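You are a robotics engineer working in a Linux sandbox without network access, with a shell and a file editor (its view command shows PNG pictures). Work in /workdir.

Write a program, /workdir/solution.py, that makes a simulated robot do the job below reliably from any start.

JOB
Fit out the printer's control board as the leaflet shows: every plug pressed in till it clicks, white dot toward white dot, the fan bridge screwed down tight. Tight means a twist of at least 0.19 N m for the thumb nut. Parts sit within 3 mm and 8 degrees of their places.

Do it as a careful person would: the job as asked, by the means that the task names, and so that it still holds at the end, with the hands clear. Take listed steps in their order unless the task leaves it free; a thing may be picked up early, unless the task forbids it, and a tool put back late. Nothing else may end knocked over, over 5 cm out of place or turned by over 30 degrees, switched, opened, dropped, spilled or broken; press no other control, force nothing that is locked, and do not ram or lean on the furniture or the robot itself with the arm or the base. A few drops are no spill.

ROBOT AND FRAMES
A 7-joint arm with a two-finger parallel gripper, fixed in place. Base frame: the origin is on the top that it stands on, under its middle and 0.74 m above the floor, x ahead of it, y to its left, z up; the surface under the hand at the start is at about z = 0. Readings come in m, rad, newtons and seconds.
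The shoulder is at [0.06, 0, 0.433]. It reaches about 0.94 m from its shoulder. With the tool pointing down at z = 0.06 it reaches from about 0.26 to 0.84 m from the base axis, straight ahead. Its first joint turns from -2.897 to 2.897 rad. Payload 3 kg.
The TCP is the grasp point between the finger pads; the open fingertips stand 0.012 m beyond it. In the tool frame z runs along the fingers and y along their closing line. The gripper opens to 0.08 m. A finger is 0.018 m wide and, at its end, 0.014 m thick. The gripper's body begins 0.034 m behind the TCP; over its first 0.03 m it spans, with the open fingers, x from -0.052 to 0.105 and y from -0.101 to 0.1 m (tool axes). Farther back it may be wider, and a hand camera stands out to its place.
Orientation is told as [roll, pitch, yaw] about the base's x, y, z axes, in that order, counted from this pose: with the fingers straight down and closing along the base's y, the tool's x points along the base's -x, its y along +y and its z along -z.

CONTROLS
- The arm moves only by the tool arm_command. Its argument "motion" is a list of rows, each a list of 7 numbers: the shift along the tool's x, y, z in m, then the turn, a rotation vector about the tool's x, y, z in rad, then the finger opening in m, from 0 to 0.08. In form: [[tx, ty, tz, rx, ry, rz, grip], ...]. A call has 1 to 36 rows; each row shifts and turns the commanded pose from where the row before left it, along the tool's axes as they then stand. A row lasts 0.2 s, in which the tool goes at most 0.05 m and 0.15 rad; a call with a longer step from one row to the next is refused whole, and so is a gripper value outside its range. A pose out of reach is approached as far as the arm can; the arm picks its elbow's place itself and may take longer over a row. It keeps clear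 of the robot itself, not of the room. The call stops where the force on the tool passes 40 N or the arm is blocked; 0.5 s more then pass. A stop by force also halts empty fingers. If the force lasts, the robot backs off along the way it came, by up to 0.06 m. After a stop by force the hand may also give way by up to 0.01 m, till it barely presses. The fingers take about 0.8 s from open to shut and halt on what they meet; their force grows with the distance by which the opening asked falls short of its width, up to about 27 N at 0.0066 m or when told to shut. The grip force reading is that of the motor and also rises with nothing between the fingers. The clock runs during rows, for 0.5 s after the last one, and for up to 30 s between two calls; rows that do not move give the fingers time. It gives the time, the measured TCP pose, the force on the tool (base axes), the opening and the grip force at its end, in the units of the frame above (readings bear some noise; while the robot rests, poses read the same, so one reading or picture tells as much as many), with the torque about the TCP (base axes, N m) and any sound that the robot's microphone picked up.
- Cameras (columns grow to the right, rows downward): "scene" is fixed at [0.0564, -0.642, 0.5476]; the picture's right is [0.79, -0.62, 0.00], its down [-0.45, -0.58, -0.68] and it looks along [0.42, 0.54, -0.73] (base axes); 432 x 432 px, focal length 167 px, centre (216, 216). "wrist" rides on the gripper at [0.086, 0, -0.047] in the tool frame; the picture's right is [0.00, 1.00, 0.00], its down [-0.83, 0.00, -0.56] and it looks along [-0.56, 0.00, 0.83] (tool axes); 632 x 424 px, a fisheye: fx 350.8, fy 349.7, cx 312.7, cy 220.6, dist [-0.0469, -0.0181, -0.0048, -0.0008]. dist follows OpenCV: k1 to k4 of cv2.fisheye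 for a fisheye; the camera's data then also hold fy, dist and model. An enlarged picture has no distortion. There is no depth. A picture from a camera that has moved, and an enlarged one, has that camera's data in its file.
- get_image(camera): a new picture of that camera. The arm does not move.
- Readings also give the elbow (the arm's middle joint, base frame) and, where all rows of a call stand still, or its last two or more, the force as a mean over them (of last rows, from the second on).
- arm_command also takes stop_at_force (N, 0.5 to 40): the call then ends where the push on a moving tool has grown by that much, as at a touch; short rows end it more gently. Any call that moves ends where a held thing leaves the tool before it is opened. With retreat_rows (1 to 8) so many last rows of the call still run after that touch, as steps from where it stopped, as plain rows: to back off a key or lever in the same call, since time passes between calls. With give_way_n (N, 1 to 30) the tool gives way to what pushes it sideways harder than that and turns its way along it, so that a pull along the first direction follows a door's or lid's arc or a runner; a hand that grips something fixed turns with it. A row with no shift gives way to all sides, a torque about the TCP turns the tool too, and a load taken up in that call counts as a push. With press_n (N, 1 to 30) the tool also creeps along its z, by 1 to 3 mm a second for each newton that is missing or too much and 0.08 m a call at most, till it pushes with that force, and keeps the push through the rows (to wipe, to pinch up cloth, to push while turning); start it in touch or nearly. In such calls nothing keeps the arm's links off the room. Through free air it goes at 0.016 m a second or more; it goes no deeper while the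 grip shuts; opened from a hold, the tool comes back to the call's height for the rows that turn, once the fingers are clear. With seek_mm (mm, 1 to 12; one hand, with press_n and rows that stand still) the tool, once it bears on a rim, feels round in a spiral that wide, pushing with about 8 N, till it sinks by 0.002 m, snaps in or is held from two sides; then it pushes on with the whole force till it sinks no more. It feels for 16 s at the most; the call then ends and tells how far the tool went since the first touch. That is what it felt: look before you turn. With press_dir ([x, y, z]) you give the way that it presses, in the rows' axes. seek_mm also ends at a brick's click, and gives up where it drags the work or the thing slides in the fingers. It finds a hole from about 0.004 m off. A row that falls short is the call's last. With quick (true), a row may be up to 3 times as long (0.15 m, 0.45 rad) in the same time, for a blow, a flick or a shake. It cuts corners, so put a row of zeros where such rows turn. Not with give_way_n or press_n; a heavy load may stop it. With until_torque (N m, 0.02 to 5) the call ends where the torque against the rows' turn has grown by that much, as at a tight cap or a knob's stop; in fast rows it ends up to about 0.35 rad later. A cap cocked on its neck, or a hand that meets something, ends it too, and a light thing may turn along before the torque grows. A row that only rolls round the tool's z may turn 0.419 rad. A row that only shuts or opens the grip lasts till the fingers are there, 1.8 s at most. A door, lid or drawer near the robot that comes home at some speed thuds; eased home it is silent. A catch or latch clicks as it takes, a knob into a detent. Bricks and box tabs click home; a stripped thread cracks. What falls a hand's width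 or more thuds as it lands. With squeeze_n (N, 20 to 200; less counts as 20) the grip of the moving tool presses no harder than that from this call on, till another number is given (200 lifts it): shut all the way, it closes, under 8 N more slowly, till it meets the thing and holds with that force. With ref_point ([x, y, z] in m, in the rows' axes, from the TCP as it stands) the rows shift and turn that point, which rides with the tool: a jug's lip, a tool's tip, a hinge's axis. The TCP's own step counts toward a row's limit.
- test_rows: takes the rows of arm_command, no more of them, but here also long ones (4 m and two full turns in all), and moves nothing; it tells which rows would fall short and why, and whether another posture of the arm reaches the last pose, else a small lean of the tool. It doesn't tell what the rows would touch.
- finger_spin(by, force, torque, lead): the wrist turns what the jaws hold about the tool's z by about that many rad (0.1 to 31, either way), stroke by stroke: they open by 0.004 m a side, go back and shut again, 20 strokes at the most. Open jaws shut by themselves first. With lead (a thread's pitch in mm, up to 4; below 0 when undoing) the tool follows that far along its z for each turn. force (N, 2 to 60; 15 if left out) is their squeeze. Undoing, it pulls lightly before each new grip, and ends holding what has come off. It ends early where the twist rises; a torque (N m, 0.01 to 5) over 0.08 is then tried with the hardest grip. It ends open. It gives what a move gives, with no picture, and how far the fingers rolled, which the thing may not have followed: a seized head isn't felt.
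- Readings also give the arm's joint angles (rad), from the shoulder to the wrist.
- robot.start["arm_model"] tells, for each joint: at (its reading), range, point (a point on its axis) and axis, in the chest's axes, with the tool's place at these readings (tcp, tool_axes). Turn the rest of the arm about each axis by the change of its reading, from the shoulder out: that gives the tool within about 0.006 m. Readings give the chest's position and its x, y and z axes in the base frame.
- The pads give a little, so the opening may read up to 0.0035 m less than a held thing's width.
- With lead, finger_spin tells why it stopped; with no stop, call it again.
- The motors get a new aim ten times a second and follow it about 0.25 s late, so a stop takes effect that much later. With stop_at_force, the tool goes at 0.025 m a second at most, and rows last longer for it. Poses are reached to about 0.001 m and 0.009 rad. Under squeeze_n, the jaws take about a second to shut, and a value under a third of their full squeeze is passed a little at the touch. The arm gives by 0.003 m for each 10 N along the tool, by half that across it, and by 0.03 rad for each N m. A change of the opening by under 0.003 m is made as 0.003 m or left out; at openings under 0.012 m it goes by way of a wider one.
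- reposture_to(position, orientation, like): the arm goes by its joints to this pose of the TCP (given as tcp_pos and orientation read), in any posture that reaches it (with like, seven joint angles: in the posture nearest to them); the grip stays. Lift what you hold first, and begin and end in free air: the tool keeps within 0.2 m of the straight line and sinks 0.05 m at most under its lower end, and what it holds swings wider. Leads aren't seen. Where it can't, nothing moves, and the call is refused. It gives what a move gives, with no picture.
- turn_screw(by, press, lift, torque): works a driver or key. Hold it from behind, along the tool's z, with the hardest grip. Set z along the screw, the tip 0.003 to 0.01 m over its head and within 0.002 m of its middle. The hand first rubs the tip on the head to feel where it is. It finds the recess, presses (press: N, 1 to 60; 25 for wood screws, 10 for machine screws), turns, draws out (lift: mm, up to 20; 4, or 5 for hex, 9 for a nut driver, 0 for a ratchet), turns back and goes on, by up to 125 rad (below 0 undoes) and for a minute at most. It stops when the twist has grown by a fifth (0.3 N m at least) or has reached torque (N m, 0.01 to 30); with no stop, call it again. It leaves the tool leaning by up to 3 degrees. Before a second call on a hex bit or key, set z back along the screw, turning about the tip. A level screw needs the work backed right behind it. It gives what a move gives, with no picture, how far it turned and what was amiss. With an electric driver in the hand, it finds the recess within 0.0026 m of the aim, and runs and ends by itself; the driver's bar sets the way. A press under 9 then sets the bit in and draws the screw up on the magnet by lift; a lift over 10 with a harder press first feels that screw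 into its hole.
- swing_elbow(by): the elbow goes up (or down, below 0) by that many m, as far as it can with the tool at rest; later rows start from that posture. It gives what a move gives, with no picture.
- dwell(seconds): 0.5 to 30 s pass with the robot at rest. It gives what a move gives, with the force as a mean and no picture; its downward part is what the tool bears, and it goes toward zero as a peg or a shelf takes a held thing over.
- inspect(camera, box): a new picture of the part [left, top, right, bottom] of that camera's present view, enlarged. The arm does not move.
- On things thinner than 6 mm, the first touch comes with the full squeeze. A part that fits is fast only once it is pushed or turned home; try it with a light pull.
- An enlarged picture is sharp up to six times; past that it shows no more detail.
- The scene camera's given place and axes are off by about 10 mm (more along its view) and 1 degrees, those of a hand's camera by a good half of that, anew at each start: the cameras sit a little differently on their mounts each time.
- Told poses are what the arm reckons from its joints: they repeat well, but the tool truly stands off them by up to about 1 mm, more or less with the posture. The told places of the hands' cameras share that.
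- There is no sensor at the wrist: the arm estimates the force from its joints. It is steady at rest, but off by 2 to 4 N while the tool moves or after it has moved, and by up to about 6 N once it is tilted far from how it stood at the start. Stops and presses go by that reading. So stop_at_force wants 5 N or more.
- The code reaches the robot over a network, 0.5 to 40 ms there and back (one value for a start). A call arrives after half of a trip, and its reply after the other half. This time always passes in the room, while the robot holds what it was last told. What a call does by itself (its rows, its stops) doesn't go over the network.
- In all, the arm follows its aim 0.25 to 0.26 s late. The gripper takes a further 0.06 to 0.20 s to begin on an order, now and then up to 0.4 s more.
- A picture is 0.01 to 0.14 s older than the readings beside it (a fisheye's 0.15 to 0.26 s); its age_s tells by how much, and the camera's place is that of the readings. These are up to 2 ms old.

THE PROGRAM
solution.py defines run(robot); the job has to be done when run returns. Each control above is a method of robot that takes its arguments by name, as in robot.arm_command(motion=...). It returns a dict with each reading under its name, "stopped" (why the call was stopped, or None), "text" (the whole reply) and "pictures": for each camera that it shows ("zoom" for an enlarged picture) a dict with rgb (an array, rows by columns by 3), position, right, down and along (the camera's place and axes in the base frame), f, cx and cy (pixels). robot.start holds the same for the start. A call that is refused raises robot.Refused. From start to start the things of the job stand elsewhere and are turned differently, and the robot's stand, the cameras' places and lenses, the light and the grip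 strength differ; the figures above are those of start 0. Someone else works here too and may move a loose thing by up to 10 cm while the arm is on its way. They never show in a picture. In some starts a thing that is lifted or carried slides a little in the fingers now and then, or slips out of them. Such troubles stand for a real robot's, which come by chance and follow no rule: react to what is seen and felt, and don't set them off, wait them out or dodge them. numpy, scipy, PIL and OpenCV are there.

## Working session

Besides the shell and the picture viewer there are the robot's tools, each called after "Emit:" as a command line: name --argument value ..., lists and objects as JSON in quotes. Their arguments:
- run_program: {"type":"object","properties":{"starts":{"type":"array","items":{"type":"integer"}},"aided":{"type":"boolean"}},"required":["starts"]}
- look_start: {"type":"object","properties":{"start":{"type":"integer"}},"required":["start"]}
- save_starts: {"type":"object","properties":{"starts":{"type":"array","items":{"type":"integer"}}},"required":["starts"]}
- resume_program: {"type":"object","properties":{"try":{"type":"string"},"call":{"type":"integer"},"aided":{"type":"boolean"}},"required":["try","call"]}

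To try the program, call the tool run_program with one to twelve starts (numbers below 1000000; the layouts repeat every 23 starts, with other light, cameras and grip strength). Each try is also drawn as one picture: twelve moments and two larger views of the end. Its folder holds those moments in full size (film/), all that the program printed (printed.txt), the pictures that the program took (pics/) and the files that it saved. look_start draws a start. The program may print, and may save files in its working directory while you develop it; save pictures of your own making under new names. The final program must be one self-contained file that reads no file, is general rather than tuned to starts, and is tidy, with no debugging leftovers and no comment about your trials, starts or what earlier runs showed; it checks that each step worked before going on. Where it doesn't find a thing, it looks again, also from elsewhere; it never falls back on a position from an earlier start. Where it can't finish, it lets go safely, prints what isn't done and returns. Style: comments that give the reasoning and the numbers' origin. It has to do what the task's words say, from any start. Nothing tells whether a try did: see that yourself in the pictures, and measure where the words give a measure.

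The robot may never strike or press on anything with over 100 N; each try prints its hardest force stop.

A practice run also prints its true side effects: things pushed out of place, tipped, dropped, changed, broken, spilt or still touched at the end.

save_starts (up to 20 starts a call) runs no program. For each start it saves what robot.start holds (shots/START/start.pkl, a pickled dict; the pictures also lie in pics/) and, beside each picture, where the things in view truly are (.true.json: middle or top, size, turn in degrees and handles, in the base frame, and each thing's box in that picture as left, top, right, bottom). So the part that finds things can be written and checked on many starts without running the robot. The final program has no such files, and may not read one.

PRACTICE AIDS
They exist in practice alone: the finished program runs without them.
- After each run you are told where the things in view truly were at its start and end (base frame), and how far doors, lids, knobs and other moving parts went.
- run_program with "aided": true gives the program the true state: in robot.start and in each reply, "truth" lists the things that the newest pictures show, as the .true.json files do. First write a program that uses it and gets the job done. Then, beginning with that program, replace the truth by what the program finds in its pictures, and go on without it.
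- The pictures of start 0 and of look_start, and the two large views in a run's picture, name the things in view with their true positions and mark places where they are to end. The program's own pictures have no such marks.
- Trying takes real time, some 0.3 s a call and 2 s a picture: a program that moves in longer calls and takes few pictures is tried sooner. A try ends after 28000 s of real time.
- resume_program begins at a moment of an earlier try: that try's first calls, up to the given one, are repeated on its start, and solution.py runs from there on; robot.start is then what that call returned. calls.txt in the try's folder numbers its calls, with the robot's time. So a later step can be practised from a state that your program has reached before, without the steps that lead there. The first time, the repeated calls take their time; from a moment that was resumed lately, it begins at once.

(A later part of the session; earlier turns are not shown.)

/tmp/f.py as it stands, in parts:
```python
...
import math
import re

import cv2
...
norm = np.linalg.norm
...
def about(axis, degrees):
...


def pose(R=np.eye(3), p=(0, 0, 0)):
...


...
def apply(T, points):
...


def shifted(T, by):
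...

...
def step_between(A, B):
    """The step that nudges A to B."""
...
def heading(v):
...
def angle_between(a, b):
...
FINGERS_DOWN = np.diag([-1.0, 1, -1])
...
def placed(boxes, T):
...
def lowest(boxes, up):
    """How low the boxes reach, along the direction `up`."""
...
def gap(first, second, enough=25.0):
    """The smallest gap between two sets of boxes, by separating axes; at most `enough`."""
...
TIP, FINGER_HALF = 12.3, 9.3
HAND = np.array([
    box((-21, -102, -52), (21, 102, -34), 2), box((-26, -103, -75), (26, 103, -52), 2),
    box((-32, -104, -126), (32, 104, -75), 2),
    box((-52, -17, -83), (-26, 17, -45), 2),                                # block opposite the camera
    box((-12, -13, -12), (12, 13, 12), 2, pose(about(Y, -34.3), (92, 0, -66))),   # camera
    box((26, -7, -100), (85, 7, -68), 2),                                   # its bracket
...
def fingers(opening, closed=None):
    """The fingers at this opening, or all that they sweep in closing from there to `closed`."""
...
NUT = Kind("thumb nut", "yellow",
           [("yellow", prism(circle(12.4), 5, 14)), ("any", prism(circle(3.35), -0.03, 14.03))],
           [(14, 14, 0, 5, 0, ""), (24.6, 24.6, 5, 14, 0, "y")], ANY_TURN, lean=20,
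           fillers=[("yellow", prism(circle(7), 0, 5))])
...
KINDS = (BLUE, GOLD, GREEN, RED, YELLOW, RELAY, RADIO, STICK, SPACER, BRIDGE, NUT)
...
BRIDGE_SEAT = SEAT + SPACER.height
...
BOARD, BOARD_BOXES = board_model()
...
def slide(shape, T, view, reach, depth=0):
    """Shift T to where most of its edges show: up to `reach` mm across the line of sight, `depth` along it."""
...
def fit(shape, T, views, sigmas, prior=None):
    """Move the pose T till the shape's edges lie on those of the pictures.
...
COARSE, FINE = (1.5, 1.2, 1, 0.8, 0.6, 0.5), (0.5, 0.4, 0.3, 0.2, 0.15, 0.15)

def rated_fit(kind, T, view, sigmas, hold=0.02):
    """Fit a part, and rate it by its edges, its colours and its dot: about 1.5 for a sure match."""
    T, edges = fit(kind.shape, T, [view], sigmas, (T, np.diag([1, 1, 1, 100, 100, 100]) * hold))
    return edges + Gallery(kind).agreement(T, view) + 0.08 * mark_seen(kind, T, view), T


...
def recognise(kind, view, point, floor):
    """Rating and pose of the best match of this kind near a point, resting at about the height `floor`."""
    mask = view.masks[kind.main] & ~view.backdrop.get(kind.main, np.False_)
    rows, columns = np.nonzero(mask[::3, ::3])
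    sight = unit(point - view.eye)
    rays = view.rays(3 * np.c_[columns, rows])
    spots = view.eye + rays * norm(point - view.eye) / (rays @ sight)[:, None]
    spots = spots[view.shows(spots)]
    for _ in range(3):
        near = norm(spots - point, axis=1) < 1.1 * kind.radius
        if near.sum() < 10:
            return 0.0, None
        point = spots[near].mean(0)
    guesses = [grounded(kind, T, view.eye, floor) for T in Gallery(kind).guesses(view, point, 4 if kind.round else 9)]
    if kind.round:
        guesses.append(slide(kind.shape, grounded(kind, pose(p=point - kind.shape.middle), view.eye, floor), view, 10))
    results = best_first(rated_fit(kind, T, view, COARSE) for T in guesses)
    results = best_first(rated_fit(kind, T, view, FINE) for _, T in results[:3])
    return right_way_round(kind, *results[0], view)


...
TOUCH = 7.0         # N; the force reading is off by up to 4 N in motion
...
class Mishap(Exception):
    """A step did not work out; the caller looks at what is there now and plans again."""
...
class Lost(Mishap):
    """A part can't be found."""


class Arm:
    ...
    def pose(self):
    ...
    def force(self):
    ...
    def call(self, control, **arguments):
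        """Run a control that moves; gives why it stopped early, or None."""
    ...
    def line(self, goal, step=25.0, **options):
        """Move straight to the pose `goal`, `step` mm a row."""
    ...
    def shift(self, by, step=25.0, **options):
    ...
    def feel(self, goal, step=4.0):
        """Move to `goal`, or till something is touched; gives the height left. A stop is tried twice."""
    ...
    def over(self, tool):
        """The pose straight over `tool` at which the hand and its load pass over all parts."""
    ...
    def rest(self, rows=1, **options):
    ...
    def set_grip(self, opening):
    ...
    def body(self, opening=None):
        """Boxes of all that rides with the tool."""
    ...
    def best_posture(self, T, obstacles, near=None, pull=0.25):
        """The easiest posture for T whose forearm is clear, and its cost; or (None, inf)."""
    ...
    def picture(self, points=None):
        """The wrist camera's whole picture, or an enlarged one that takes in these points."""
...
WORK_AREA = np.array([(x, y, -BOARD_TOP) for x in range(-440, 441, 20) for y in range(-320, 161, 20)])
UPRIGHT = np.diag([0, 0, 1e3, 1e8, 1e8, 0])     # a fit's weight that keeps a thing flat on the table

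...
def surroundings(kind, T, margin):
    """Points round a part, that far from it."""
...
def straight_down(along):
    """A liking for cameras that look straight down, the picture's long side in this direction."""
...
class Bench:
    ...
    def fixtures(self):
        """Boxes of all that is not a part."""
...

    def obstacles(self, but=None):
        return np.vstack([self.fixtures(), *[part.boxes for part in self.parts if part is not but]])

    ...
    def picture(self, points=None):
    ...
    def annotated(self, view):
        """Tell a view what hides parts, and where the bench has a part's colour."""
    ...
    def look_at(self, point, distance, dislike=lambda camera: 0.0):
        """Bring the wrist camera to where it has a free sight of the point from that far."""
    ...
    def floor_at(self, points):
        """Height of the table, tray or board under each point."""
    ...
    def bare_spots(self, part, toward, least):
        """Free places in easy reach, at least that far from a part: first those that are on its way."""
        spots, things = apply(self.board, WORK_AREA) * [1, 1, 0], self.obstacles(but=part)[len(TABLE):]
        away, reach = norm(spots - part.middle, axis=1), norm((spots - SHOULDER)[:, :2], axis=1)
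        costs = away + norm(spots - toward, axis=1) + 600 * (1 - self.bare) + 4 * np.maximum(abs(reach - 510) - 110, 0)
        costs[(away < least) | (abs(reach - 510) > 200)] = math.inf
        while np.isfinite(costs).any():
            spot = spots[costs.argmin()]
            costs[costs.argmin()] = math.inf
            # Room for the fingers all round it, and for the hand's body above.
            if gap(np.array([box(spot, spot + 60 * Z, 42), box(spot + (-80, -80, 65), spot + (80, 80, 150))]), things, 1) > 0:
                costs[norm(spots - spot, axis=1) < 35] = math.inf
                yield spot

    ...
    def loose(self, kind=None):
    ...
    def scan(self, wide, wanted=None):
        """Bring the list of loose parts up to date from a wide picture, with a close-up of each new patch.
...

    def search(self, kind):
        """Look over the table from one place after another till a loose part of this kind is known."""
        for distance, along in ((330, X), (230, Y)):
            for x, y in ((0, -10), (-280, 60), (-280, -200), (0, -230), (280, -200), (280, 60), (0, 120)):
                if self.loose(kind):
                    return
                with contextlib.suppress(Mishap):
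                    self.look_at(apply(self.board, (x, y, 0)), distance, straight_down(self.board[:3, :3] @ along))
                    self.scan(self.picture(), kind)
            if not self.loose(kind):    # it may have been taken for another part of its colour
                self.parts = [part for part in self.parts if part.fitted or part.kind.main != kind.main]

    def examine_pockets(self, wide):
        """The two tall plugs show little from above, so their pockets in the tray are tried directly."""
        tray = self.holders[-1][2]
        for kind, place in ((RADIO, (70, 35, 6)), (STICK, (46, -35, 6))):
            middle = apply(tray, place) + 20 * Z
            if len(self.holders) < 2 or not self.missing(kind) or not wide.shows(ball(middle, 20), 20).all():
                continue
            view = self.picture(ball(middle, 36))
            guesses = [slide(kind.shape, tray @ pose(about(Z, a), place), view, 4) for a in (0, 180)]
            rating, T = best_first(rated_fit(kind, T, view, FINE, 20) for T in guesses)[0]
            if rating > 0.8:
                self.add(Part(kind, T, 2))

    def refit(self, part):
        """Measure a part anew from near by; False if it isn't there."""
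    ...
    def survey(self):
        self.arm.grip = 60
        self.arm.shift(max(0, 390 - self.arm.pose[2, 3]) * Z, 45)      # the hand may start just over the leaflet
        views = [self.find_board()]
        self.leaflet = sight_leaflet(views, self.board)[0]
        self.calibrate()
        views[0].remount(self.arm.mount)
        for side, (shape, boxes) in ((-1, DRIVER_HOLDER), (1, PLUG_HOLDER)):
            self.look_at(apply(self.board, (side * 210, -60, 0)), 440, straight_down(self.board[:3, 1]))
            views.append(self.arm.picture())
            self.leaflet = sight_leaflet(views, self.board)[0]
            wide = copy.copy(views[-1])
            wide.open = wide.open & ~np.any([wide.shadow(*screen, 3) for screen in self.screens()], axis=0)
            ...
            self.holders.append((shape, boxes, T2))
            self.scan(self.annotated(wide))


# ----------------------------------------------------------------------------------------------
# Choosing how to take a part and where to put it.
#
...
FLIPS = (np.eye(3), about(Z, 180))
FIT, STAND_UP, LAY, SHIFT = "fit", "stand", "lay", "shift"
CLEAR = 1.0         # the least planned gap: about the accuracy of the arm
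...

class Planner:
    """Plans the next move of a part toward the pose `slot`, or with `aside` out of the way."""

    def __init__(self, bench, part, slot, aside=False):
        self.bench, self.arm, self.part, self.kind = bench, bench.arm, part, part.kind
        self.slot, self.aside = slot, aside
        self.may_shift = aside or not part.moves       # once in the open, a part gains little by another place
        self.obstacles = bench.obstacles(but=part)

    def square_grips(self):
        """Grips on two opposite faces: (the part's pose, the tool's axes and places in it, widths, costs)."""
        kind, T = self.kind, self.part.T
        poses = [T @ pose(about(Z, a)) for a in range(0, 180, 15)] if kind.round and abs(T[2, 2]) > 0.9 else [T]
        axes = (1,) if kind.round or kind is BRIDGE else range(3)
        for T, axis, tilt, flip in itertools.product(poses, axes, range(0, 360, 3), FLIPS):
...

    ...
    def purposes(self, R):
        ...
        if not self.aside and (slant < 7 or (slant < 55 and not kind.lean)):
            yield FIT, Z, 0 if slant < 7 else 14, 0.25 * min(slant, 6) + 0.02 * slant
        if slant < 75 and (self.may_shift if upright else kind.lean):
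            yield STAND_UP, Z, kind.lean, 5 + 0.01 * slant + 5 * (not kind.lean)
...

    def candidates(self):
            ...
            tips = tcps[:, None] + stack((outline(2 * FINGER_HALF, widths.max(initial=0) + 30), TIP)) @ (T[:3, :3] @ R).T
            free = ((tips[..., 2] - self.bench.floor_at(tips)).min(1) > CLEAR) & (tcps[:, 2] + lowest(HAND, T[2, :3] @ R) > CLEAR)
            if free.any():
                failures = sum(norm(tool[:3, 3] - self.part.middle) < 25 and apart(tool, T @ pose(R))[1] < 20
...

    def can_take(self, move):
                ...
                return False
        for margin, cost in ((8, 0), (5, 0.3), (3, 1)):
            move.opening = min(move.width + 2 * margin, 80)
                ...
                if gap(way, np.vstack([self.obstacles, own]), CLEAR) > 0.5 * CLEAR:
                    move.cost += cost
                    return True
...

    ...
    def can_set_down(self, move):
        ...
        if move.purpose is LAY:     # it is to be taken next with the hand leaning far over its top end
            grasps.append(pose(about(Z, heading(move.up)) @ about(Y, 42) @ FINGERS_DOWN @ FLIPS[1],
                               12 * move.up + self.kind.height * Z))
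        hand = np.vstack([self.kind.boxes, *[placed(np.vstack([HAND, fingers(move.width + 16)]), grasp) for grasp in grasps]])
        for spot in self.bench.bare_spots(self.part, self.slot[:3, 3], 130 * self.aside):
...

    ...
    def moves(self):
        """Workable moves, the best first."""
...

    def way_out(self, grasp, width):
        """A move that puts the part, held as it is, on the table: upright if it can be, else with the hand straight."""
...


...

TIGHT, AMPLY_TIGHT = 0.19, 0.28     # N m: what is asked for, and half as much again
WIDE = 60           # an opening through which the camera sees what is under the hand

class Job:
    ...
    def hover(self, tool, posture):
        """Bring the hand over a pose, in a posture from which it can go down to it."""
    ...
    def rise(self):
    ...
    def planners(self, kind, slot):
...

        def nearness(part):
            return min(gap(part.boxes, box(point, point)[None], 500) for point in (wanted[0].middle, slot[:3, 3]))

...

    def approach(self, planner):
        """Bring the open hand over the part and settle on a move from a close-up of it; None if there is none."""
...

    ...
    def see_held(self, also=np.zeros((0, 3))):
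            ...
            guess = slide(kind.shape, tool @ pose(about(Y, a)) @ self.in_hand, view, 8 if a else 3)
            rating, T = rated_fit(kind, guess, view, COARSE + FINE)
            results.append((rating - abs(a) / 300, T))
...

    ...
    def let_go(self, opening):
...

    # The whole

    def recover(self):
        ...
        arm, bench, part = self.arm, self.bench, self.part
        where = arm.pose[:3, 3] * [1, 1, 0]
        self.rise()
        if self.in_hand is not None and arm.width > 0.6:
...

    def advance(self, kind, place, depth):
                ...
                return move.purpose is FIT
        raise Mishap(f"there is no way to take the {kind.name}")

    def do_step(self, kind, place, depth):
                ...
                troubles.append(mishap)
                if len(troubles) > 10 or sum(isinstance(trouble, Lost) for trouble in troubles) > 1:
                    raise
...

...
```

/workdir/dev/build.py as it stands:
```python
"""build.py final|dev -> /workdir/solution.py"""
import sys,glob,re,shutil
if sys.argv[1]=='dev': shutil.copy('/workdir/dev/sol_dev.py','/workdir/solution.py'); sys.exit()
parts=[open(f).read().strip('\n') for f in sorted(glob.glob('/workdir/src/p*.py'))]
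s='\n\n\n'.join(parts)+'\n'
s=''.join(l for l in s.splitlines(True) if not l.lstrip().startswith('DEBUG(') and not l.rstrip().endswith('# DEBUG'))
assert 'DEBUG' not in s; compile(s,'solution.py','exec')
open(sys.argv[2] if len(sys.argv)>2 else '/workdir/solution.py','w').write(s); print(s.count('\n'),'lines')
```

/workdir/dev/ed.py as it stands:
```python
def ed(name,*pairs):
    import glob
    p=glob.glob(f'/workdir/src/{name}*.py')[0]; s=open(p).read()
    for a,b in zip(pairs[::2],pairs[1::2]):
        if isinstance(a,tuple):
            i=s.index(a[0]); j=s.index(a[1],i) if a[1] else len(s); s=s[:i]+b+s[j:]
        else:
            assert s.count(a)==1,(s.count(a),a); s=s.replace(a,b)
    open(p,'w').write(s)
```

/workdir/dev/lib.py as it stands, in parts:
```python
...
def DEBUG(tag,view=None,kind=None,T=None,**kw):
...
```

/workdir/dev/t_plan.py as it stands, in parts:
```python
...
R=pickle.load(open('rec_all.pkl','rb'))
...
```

```bash
cd /workdir/dev; cat > e2.py <<'E'
from ed import ed
ed('p1','import re\n','')
ed('p6',('def rated_fit','    return edges +'),'''def rated_fit(kind, T, view, sigmas, hold=(0.02, 2)):
    """Fit a part, and rate it by its edges, its colours and its dot: about 1.5 for a sure match.

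    `hold` are the weights that keep its place and its turn near T's.
    """
    T, edges = fit(kind.shape, T, [view], sigmas, (T, np.diag(np.repeat(hold, 3))))
''')
ed('p8','rated_fit(kind, T, view, FINE, 20)','rated_fit(kind, T, view, FINE, (20, 2000))',
'''UPRIGHT = np.diag''','''LOOKOUTS = ((0, -10), (0, -230), (-280, -200), (-280, 60), (280, 60), (280, -200), (0, 120))
UPRIGHT = np.diag''',
('    def search(self','            if not self.loose(kind):    #'),'''    def look_over(self, place, distance, along, wanted=None):
        """Scan the table round a place in the board's frame, if the camera can get there."""
        with contextlib.suppress(Mishap):
            self.look_at(apply(self.board, (*place, 0)), distance, straight_down(self.board[:3, :3] @ along))
            self.scan(self.picture(), wanted)

    def search(self, kind):
        """Look over the table from one place after another till a loose part of this kind is known."""
        for distance, along in ((330, Y), (230, X)):
            for place in LOOKOUTS:
                if self.loose(kind):
                    return
                self.look_over(place, distance, along, kind)
''',
'''            self.scan(self.annotated(wide))
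''','''            self.scan(self.annotated(wide))
        for place in LOOKOUTS:      # a part that isn't known could be knocked
            if any(map(self.missing, KINDS)):
                self.look_over(place, 330, X)
''')
ed('p9',('class Planner:','    def square_grips'),'''class Planner:
    """Plans the next move of a part toward the pose `slot`, or with `aside` out of the way.

    `alone` plans as if no other loose part were there. `slack` lets the fingertips come that much
    nearer to what the part lies on, or touch it.
    """

    def __init__(self, bench, part, slot, aside=False, alone=False, slack=0.0):
        self.bench, self.arm, self.part, self.kind = bench, bench.arm, part, part.kind
        self.slot, self.aside, self.slack = slot, aside, slack
        self.may_shift = aside or not part.moves or slack > 0   # once in the open, a part gains little by another place
        self.obstacles = bench.obstacles(but=bench.loose() if alone else [part])

''',
'''            yield FIT, Z, 0 if slant < 7 else 14, 0.25 * min(slant, 6) + 0.02 * slant
''','''            # With the camera under a leaning hand, the socket is hardly seen.
            yield FIT, Z, 0 if slant < 7 else 14, 0.25 * min(slant, 6) + 0.02 * slant + 16 * (R[2, 0] < -0.3)
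''',
'''            free = ((tips[..., 2] - self.bench.floor_at(tips)).min(1) > CLEAR) & (tcps[:, 2] + lowest(HAND, T[2, :3] @ R) > CLEAR)
''','''            free = (tips[..., 2] - self.bench.floor_at(tips)).min(1) > max(CLEAR - self.slack, 0)
            free &= tcps[:, 2] + lowest(HAND, T[2, :3] @ R) > CLEAR
''',
('        for margin, cost in ((8, 0)','                    move.cost += cost'),'''        tool = shifted(move.tool, self.slack * Z)
        for margin, cost in ((8, 0), (5, 0.3), (3, 1)):
            move.opening = min(move.width + 2 * margin, 80)
            if gap(placed(fingers(move.opening, move.width), tool), self.obstacles, CLEAR) >= CLEAR:
                way = np.vstack([placed(fingers(move.opening), shifted(tool, h * Z)) for h in (0, 7, 15, 25)])
                if gap(way, np.vstack([self.obstacles, own]), CLEAR) > 0.5 * CLEAR:
''',
('            grasps.append(pose(about(Z, heading','        hand = np.vstack([self.kind.boxes'),'''            slant, flip = (42, FLIPS[1]) if self.kind.lean else (54, FLIPS[0])
            grasps.append(pose(about(Z, heading(move.up)) @ about(Y, slant) @ FINGERS_DOWN @ flip,
                               12 * move.up + self.kind.height * Z))
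''',
'''    def way_out(self''','''    def hindrances(self):
        """The loose parts that are in the way of the best moves."""
        found = []
        for move in itertools.islice(self.moves(), 12):
            tools = [move.tool, shifted(move.tool, 20 * Z)] + [move.goal @ move.grasp] * (move.purpose is FIT)
            hand = np.vstack([placed(np.vstack([HAND, fingers(move.opening, move.width)]), tool) for tool in tools])
            found += [part for part in self.bench.loose() if part not in [self.part, *found] and gap(hand, part.boxes) < 2 * CLEAR]
        return found

    def way_out(self''')
ed('p8','''    def obstacles(self, but=None):
        return np.vstack([self.fixtures(), *[part.boxes for part in self.parts if part is not but]])''','''    def obstacles(self, but=()):
        return np.vstack([self.fixtures(), *[part.boxes for part in self.parts if part not in but]])''',
'self.obstacles(but=part)','self.obstacles(but=[part])')
ed('pa',('TIGHT, AMPLY','WIDE = 60'),'''TIGHT = 0.21        # N m: a tenth over what is asked for
NUT_SQUEEZE = 32    # N, with which the pads slip on a nut at about 0.3 N m
STROKE = 72         # degrees that the fingers can turn beside the fans
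''',
('        def nearness(part)','    def approach('),'''        for part in wanted:
            for other in Planner(bench, part, slot, alone=True).hindrances():
                yield Planner(bench, other, slot, aside=True)
        yield from (Planner(bench, part, slot, slack=slack) for slack in (1.5, 3) for part in wanted)

''',
'rated_fit(kind, guess, view, COARSE + FINE)','rated_fit(kind, guess, view, COARSE + FINE, (0.02, 200))',
('        for _ in range(3):\n            if "snap"','    # The whole'),'''        for force in (26, 31, 36):
            if "snap" not in arm.heard:
                self.press_top(force)
        if "snap" not in arm.heard:
            raise Mishap(f"the {self.part.kind.name} didn't click")

    def hover_square(self, T, height, turns=(0, 90, 180, 270)):
        """Bring the hand upright over a fitted part's pose; gives the tool's pose with the fingertips at that height."""
        arm, obstacles, options = self.arm, self.bench.obstacles(), []
        for a in turns:
            tool = T @ pose(about(Z, a) @ FINGERS_DOWN, (height + TIP) * Z)
            posture, cost = arm.best_posture(tool, obstacles)
            if posture is not None and gap(placed(arm.body(), shifted(tool, 2 * Z)), obstacles) > 0:
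                options.append((cost, tool, posture))
        if not options:
            raise Mishap("there is no room for the hand over the board")
        _, tool, posture = min(options, key=lambda option: option[0])
        self.hover(tool, posture)
        return tool

    def press_top(self, force):
        """Press the shut fingertips on a plug that is in its socket but hasn't clicked.

        Fingers that slid off under that force would strike the board. So the plug must be seen to
        stand straight, and the hand must not drift while the force builds up.
        """
        arm, part, kind = self.arm, self.part, self.part.kind
        arm.set_grip(0)
        tool = self.hover_square(part.T, kind.height)
        view = self.bench.picture(surroundings(kind, part.T, 12))
        view.screens += [(BOARD, self.bench.board)] + [(other.kind.shape, other.T) for other in self.bench.parts if other.fitted]
        guess = slide(kind.shape, shifted(part.T, 2 * Z), view, 4)
        rating, T = rated_fit(kind, guess, view, COARSE + FINE, (0.3, 20))
        off = apply(T, kind.height * Z) - apply(part.T, kind.height * Z)
        DEBUG("before", view, kind, T, ratings=[rating], off=off, lean=angle_between(T[:3, 2], Z))
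        if rating < 0.9 or angle_between(T[:3, 2], Z) > 12 or norm(off[:2]) > 4:
            raise Mishap(f"the {kind.name} stands askew in its socket")
        arm.feel(shifted(tool, 8 * Z))
        arm.line(shifted(tool, -3 * Z), 1, stop_at_force=TOUCH)
        touch = arm.pose
        while "snap" not in arm.heard and arm.force[2] < force and arm.aim[2, 3] > tool[2, 3] - 0.4 * force:
            if arm.shift(-2 * Z, 0.7, stop_at_force=12) or norm(step_between(touch, arm.pose)[:2]) > 3:
                break
            DEBUG("push", off=step_between(tool, arm.pose)[:3], force=arm.force, heard=arm.heard)
        DEBUG("top", off=step_between(tool, arm.pose)[:3], force=arm.force, heard=arm.heard)
        self.rise()

    def screw_down(self):
        """Turn the nut down its thread till the fingers slip on it; make sure of the twist, and that it is down."""
        arm, part = self.arm, self.part
        part.T[2, 3] = self.bench.board[2, 3] + BRIDGE_SEAT + 4
        arm.line(arm.aim @ pose(about(Z, STROKE)))      # the thread takes
        self.let_go(33)
        roll = math.radians(STROKE / 4)
        stroke = [[0, 0, 0, 0, 0, a, grip] for a, grip in [(0, 0)] + [(roll, 0)] * 4 + [(0, 0.033)] + [(-roll, 0.033)] * 4 + [(0, 0.033)]]
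        for calls in (11, 2, 4, 11):        # the thread's six turns take 31 strokes
            arm.set_grip(33)
            start = self.hover_square(part.T, 6.5, (0, 180)) @ pose(about(Z, -STROKE / 2))
            arm.line(arm.over(start))
            stopped = True
            for _ in range(calls):
                if stopped and arm.feel(start) > 2.5:
                    raise Mishap("the fingers didn't get down to the thumb nut")
                stopped = arm.call("arm_command", motion=stroke * 3, squeeze_n=NUT_SQUEEZE)
            stopped = arm.call("finger_spin", by=1.1, force=NUT_SQUEEZE, lead=0.05, torque=TIGHT)
            DEBUG("spin", stopped=stopped, off=step_between(start, arm.pose), rolled=arm.reading.get("fingers rolled"), heard=arm.heard, width=arm.width)
            arm.aim = arm.pose
            arm.rest(squeeze_n=200)
            self.rise()
            arm.set_grip(0)
            top = self.hover_square(part.T, NUT.height)
            arm.feel(shifted(top, 8 * Z))
            height = arm.feel(shifted(top, -4 * Z), 1) - 4
            DEBUG("top", off=step_between(top, arm.pose)[:3], force=arm.force, heard=arm.heard)
            self.rise()
            if "torque asked" in (stopped or "") and abs(height) < 2:
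                return
            if height < -3:
                break
        raise Mishap("the thumb nut isn't tight")

''',
'''        where = arm.pose[:3, 3] * [1, 1, 0]
''','''        where = (part.middle if part in bench.loose() and self.in_hand is None else arm.pose[:3, 3]) * [1, 1, 0]
''',
'''        raise Mishap(f"there is no way to take the {kind.name}")''','''        self.part = self.bench.loose(kind)[0]
        self.bench.look_at(self.part.middle, 150)
        self.bench.refit(self.part)
        raise Lost(f"there is no way to take the {kind.name}")''',
'for trouble in troubles) > 1:','for trouble in troubles) > 2:')
ed('p7',"A part can't be found.","A part can't be found, or can't be got at.")
E
python e2.py; python build.py final /tmp/f.py; (time python t_plan.py) 2>&1 | tail -28 | sed 's/blu:[^ ]* //g; s/spa:f spa:f fan:f thu:f thu:f//' | cut -c1-220
```

```text
2219 lines
0 n=18:  gol:l1sf gre:s2f gre:s1f gre:s1f red:llll[24]l[28]f11[29] yel:llll[24]f[25] rel:s1f wir:f fir:f   t=11
1 n=16:  gol:lsf gre:s2f gre:s2f gre:s3f yel:llll[24]f9[26] rel:ls1f wir:Xf fir:f spa:f fan:f thu:f thu:f  t=11
2 n=15:  gre:s5f gre:ls2f gre:s3f red:Xl3ll[24]f7[26] yel:llll[24]f9[27] rel:ls2f wir:f fir:f   t=9
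3 n=18:  gol:lsf gre:ls2f gre:s4f gre:s3f red:l3lll[24]f4[25] yel:llll[24]f[25] rel:s1f wir:f fir:f   t=7
4 n=15:  gol:X[20]lsf gre:s1f gre:s1f red:llll[24]f11[27] yel:llll[24]f12[27] rel:sssf wir:f fir:f   t=9
5 n=16:  gol:s6f gre:s1f gre:ls2f gre:s1f red:llll[24]f[25] yel:llll[24]f[26] wir:f fir:f   t=7
6 n=18:  gol:l1sf gre:s9f gre:s5f gre:s5f red:Xlll[24]f11[27] yel:llll[24]f[25] rel:s4f wir:f fir:f   t=9
7 n=17:  gre:sf gre:s3f gre:(fir)s[11]sf red:llll[24]f7[26] yel:f10 rel:ls1f wir:f fir:f   t=10
8 n=17:  gol:lsf gre:sf gre:s2f gre:ls2f red:llll[24]l[28]l[32]f12[32] yel:llll[24]f[26] rel:s1f wir:f fir:f spa:f spa:sf fan:f thu:f thu:f  t=13
9 n=18:  gol:s3f gre:s6f gre:ls2f gre:s8f red:llll[24]l[28]f12[31] yel:llll[24]f9[26] rel:ls1f wir:f fir:f   t=8
10 n=18:  gol:s4f gre:ls2f gre:s3f gre:s3f red:Xlll[24]l[28]f11[28] yel:f8 rel:ls1f wir:f fir:f   t=10
11 n=17:  gol:s8f gre:s3f gre:s5f gre:s5f red:llll[24]f4[25] yel:llll[24]f[25] wir:f[7] fir:f   t=7
12 n=18:  gol:lsf gre:s4f gre:ls2f gre:s2f red:llll[24]f[25] yel:llll[24]f[26] rel:s1f wir:f fir:f   t=8
13 n=18:  gol:s11f gre:s2f gre:s1f gre:s1f red:llll[24]f4[26] yel:l3lll[24]f[26] rel:s3f wir:f fir:f   t=9
14 n=18:  gol:s4f gre:s3f gre:s1f gre:X[20]sf red:llll[24]f[25] yel:llll[24]f4[26] rel:s3f wir:f fir:f   t=13
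15 n=16:  gol:lsf gre:ls2f gre:ls2f gre:s2f red:f2[14] yel:llll[24]f[26] rel:s2f wir:f fir:f spa:f spa:f fan:f thu:f  t=10
16 n=18:  gol:s4f gre:s4f gre:ls2f gre:ls2f red:llll[24]f3[26] yel:l2lll[24]f[26] rel:s1f wir:f fir:f spa:f spa:f fan:f thu:f thu:sf  t=13
17 n=18:  gol:lsf gre:Xs5f gre:s3f gre:s3f red:llll[24]f[25] yel:l3lll[24]f[26] rel:ls1f wir:f fir:f   t=11
18 n=16:  gol:s3f gre:ls2f gre:s[13]f gre:(fir)s[11]l1[16]s1f red:llll[24]f4[25] yel:l2lll[24]f12[27] wir:f[7] fir:f   t=13
19 n=15:  gol:lsf gre:ls2f gre:s3f gre:s1f red:llll[24]f4[26] yel:Xlll[24]f[25] rel:l1s2f wir:f fir:f spa:f fan:f thu:f thu:f  t=7
20 n=16:  gol:s6f gre:ls2f gre:s4f gre:(wir)s[12]l11s2f red:llll[24]f[25] yel:llll[24]f[26] rel:s3f wir:f fir:f spa:f fan:f thu:f thu:f  t=9
21 n=18:  gol:lsf gre:ls2f gre:s2f gre:ls2f red:Xlll[24]f7[27] yel:llll[24]f3[26] rel:ls1f wir:f[6] fir:f   t=8
22 n=16:  gol:s4f gre:sf gre:ls2f gre:s7f red:llll[24]l[28]f11[30] yel:(rel)l(fan)sl1lll[24]f[25] rel:s2f wir:f fir:f spa:f spa:f fan:f thu:f  t=10

real	1m59.317s
user	3m48.137s
sys	0m0.509s
```

```bash
cd /workdir && wc -l src/*.py && ls dev runs | head -100
```

```text
   193 src/p1_geom.py
    77 src/p2_kin.py
    73 src/p3_coll.py
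   172 src/p4_things.py
   208 src/p5_view.py
   225 src/p6_find.py
   237 src/p7_arm.py
   398 src/p8_bench.py
   249 src/p9_plan.py
   400 src/pa_job.py
  2232 total
dev:
__pycache__
board.pkl
board2.pkl
build.py
calls.py
e1.py
e2.py
ed.py
ex.py
hard.py
lg.sh
lib.py
ln.sh
models.py
mont.py
rec_all.pkl
show.py
sm.sh
sol_dev.py
stats.py
t_acc.py
t_ba.py
t_board.py
t_board2.py
t_col.py
t_fing.py
t_fk.py
t_map.py
t_none.py
t_nut.py
t_nut2.py
t_nut3.py
t_pad.py
t_parts.py
t_parts2.py
t_plan.py
t_pole.py
t_rec.py
t_rec2.py
t_rec3.py
t_rect.py
t_ref.py
t_rf.py
t_sb.py
t_sv.py

runs:
003_start0
004_start0
005_start0
006_start0
007_start0
008_start0
009_start0
010_start0
010_start13
010_start16
011_start0
011_start13
012_start0
012_start1
012_start10
012_start11
012_start2
012_start3
012_start4
012_start5
012_start6
012_start7
012_start8
012_start9
013_start12
013_start13
013_start14
013_start15
013_start16
013_start17
013_start18
013_start19
013_start20
013_start21
013_start22
014_start0
014_start3
015_start0
015_start3
016_start0
016_start3
017_start0
018_start0
019_start0
019_start18
019_start22
019_start3
020_start0
021_start1
021_start10
021_start11
021_start12
```

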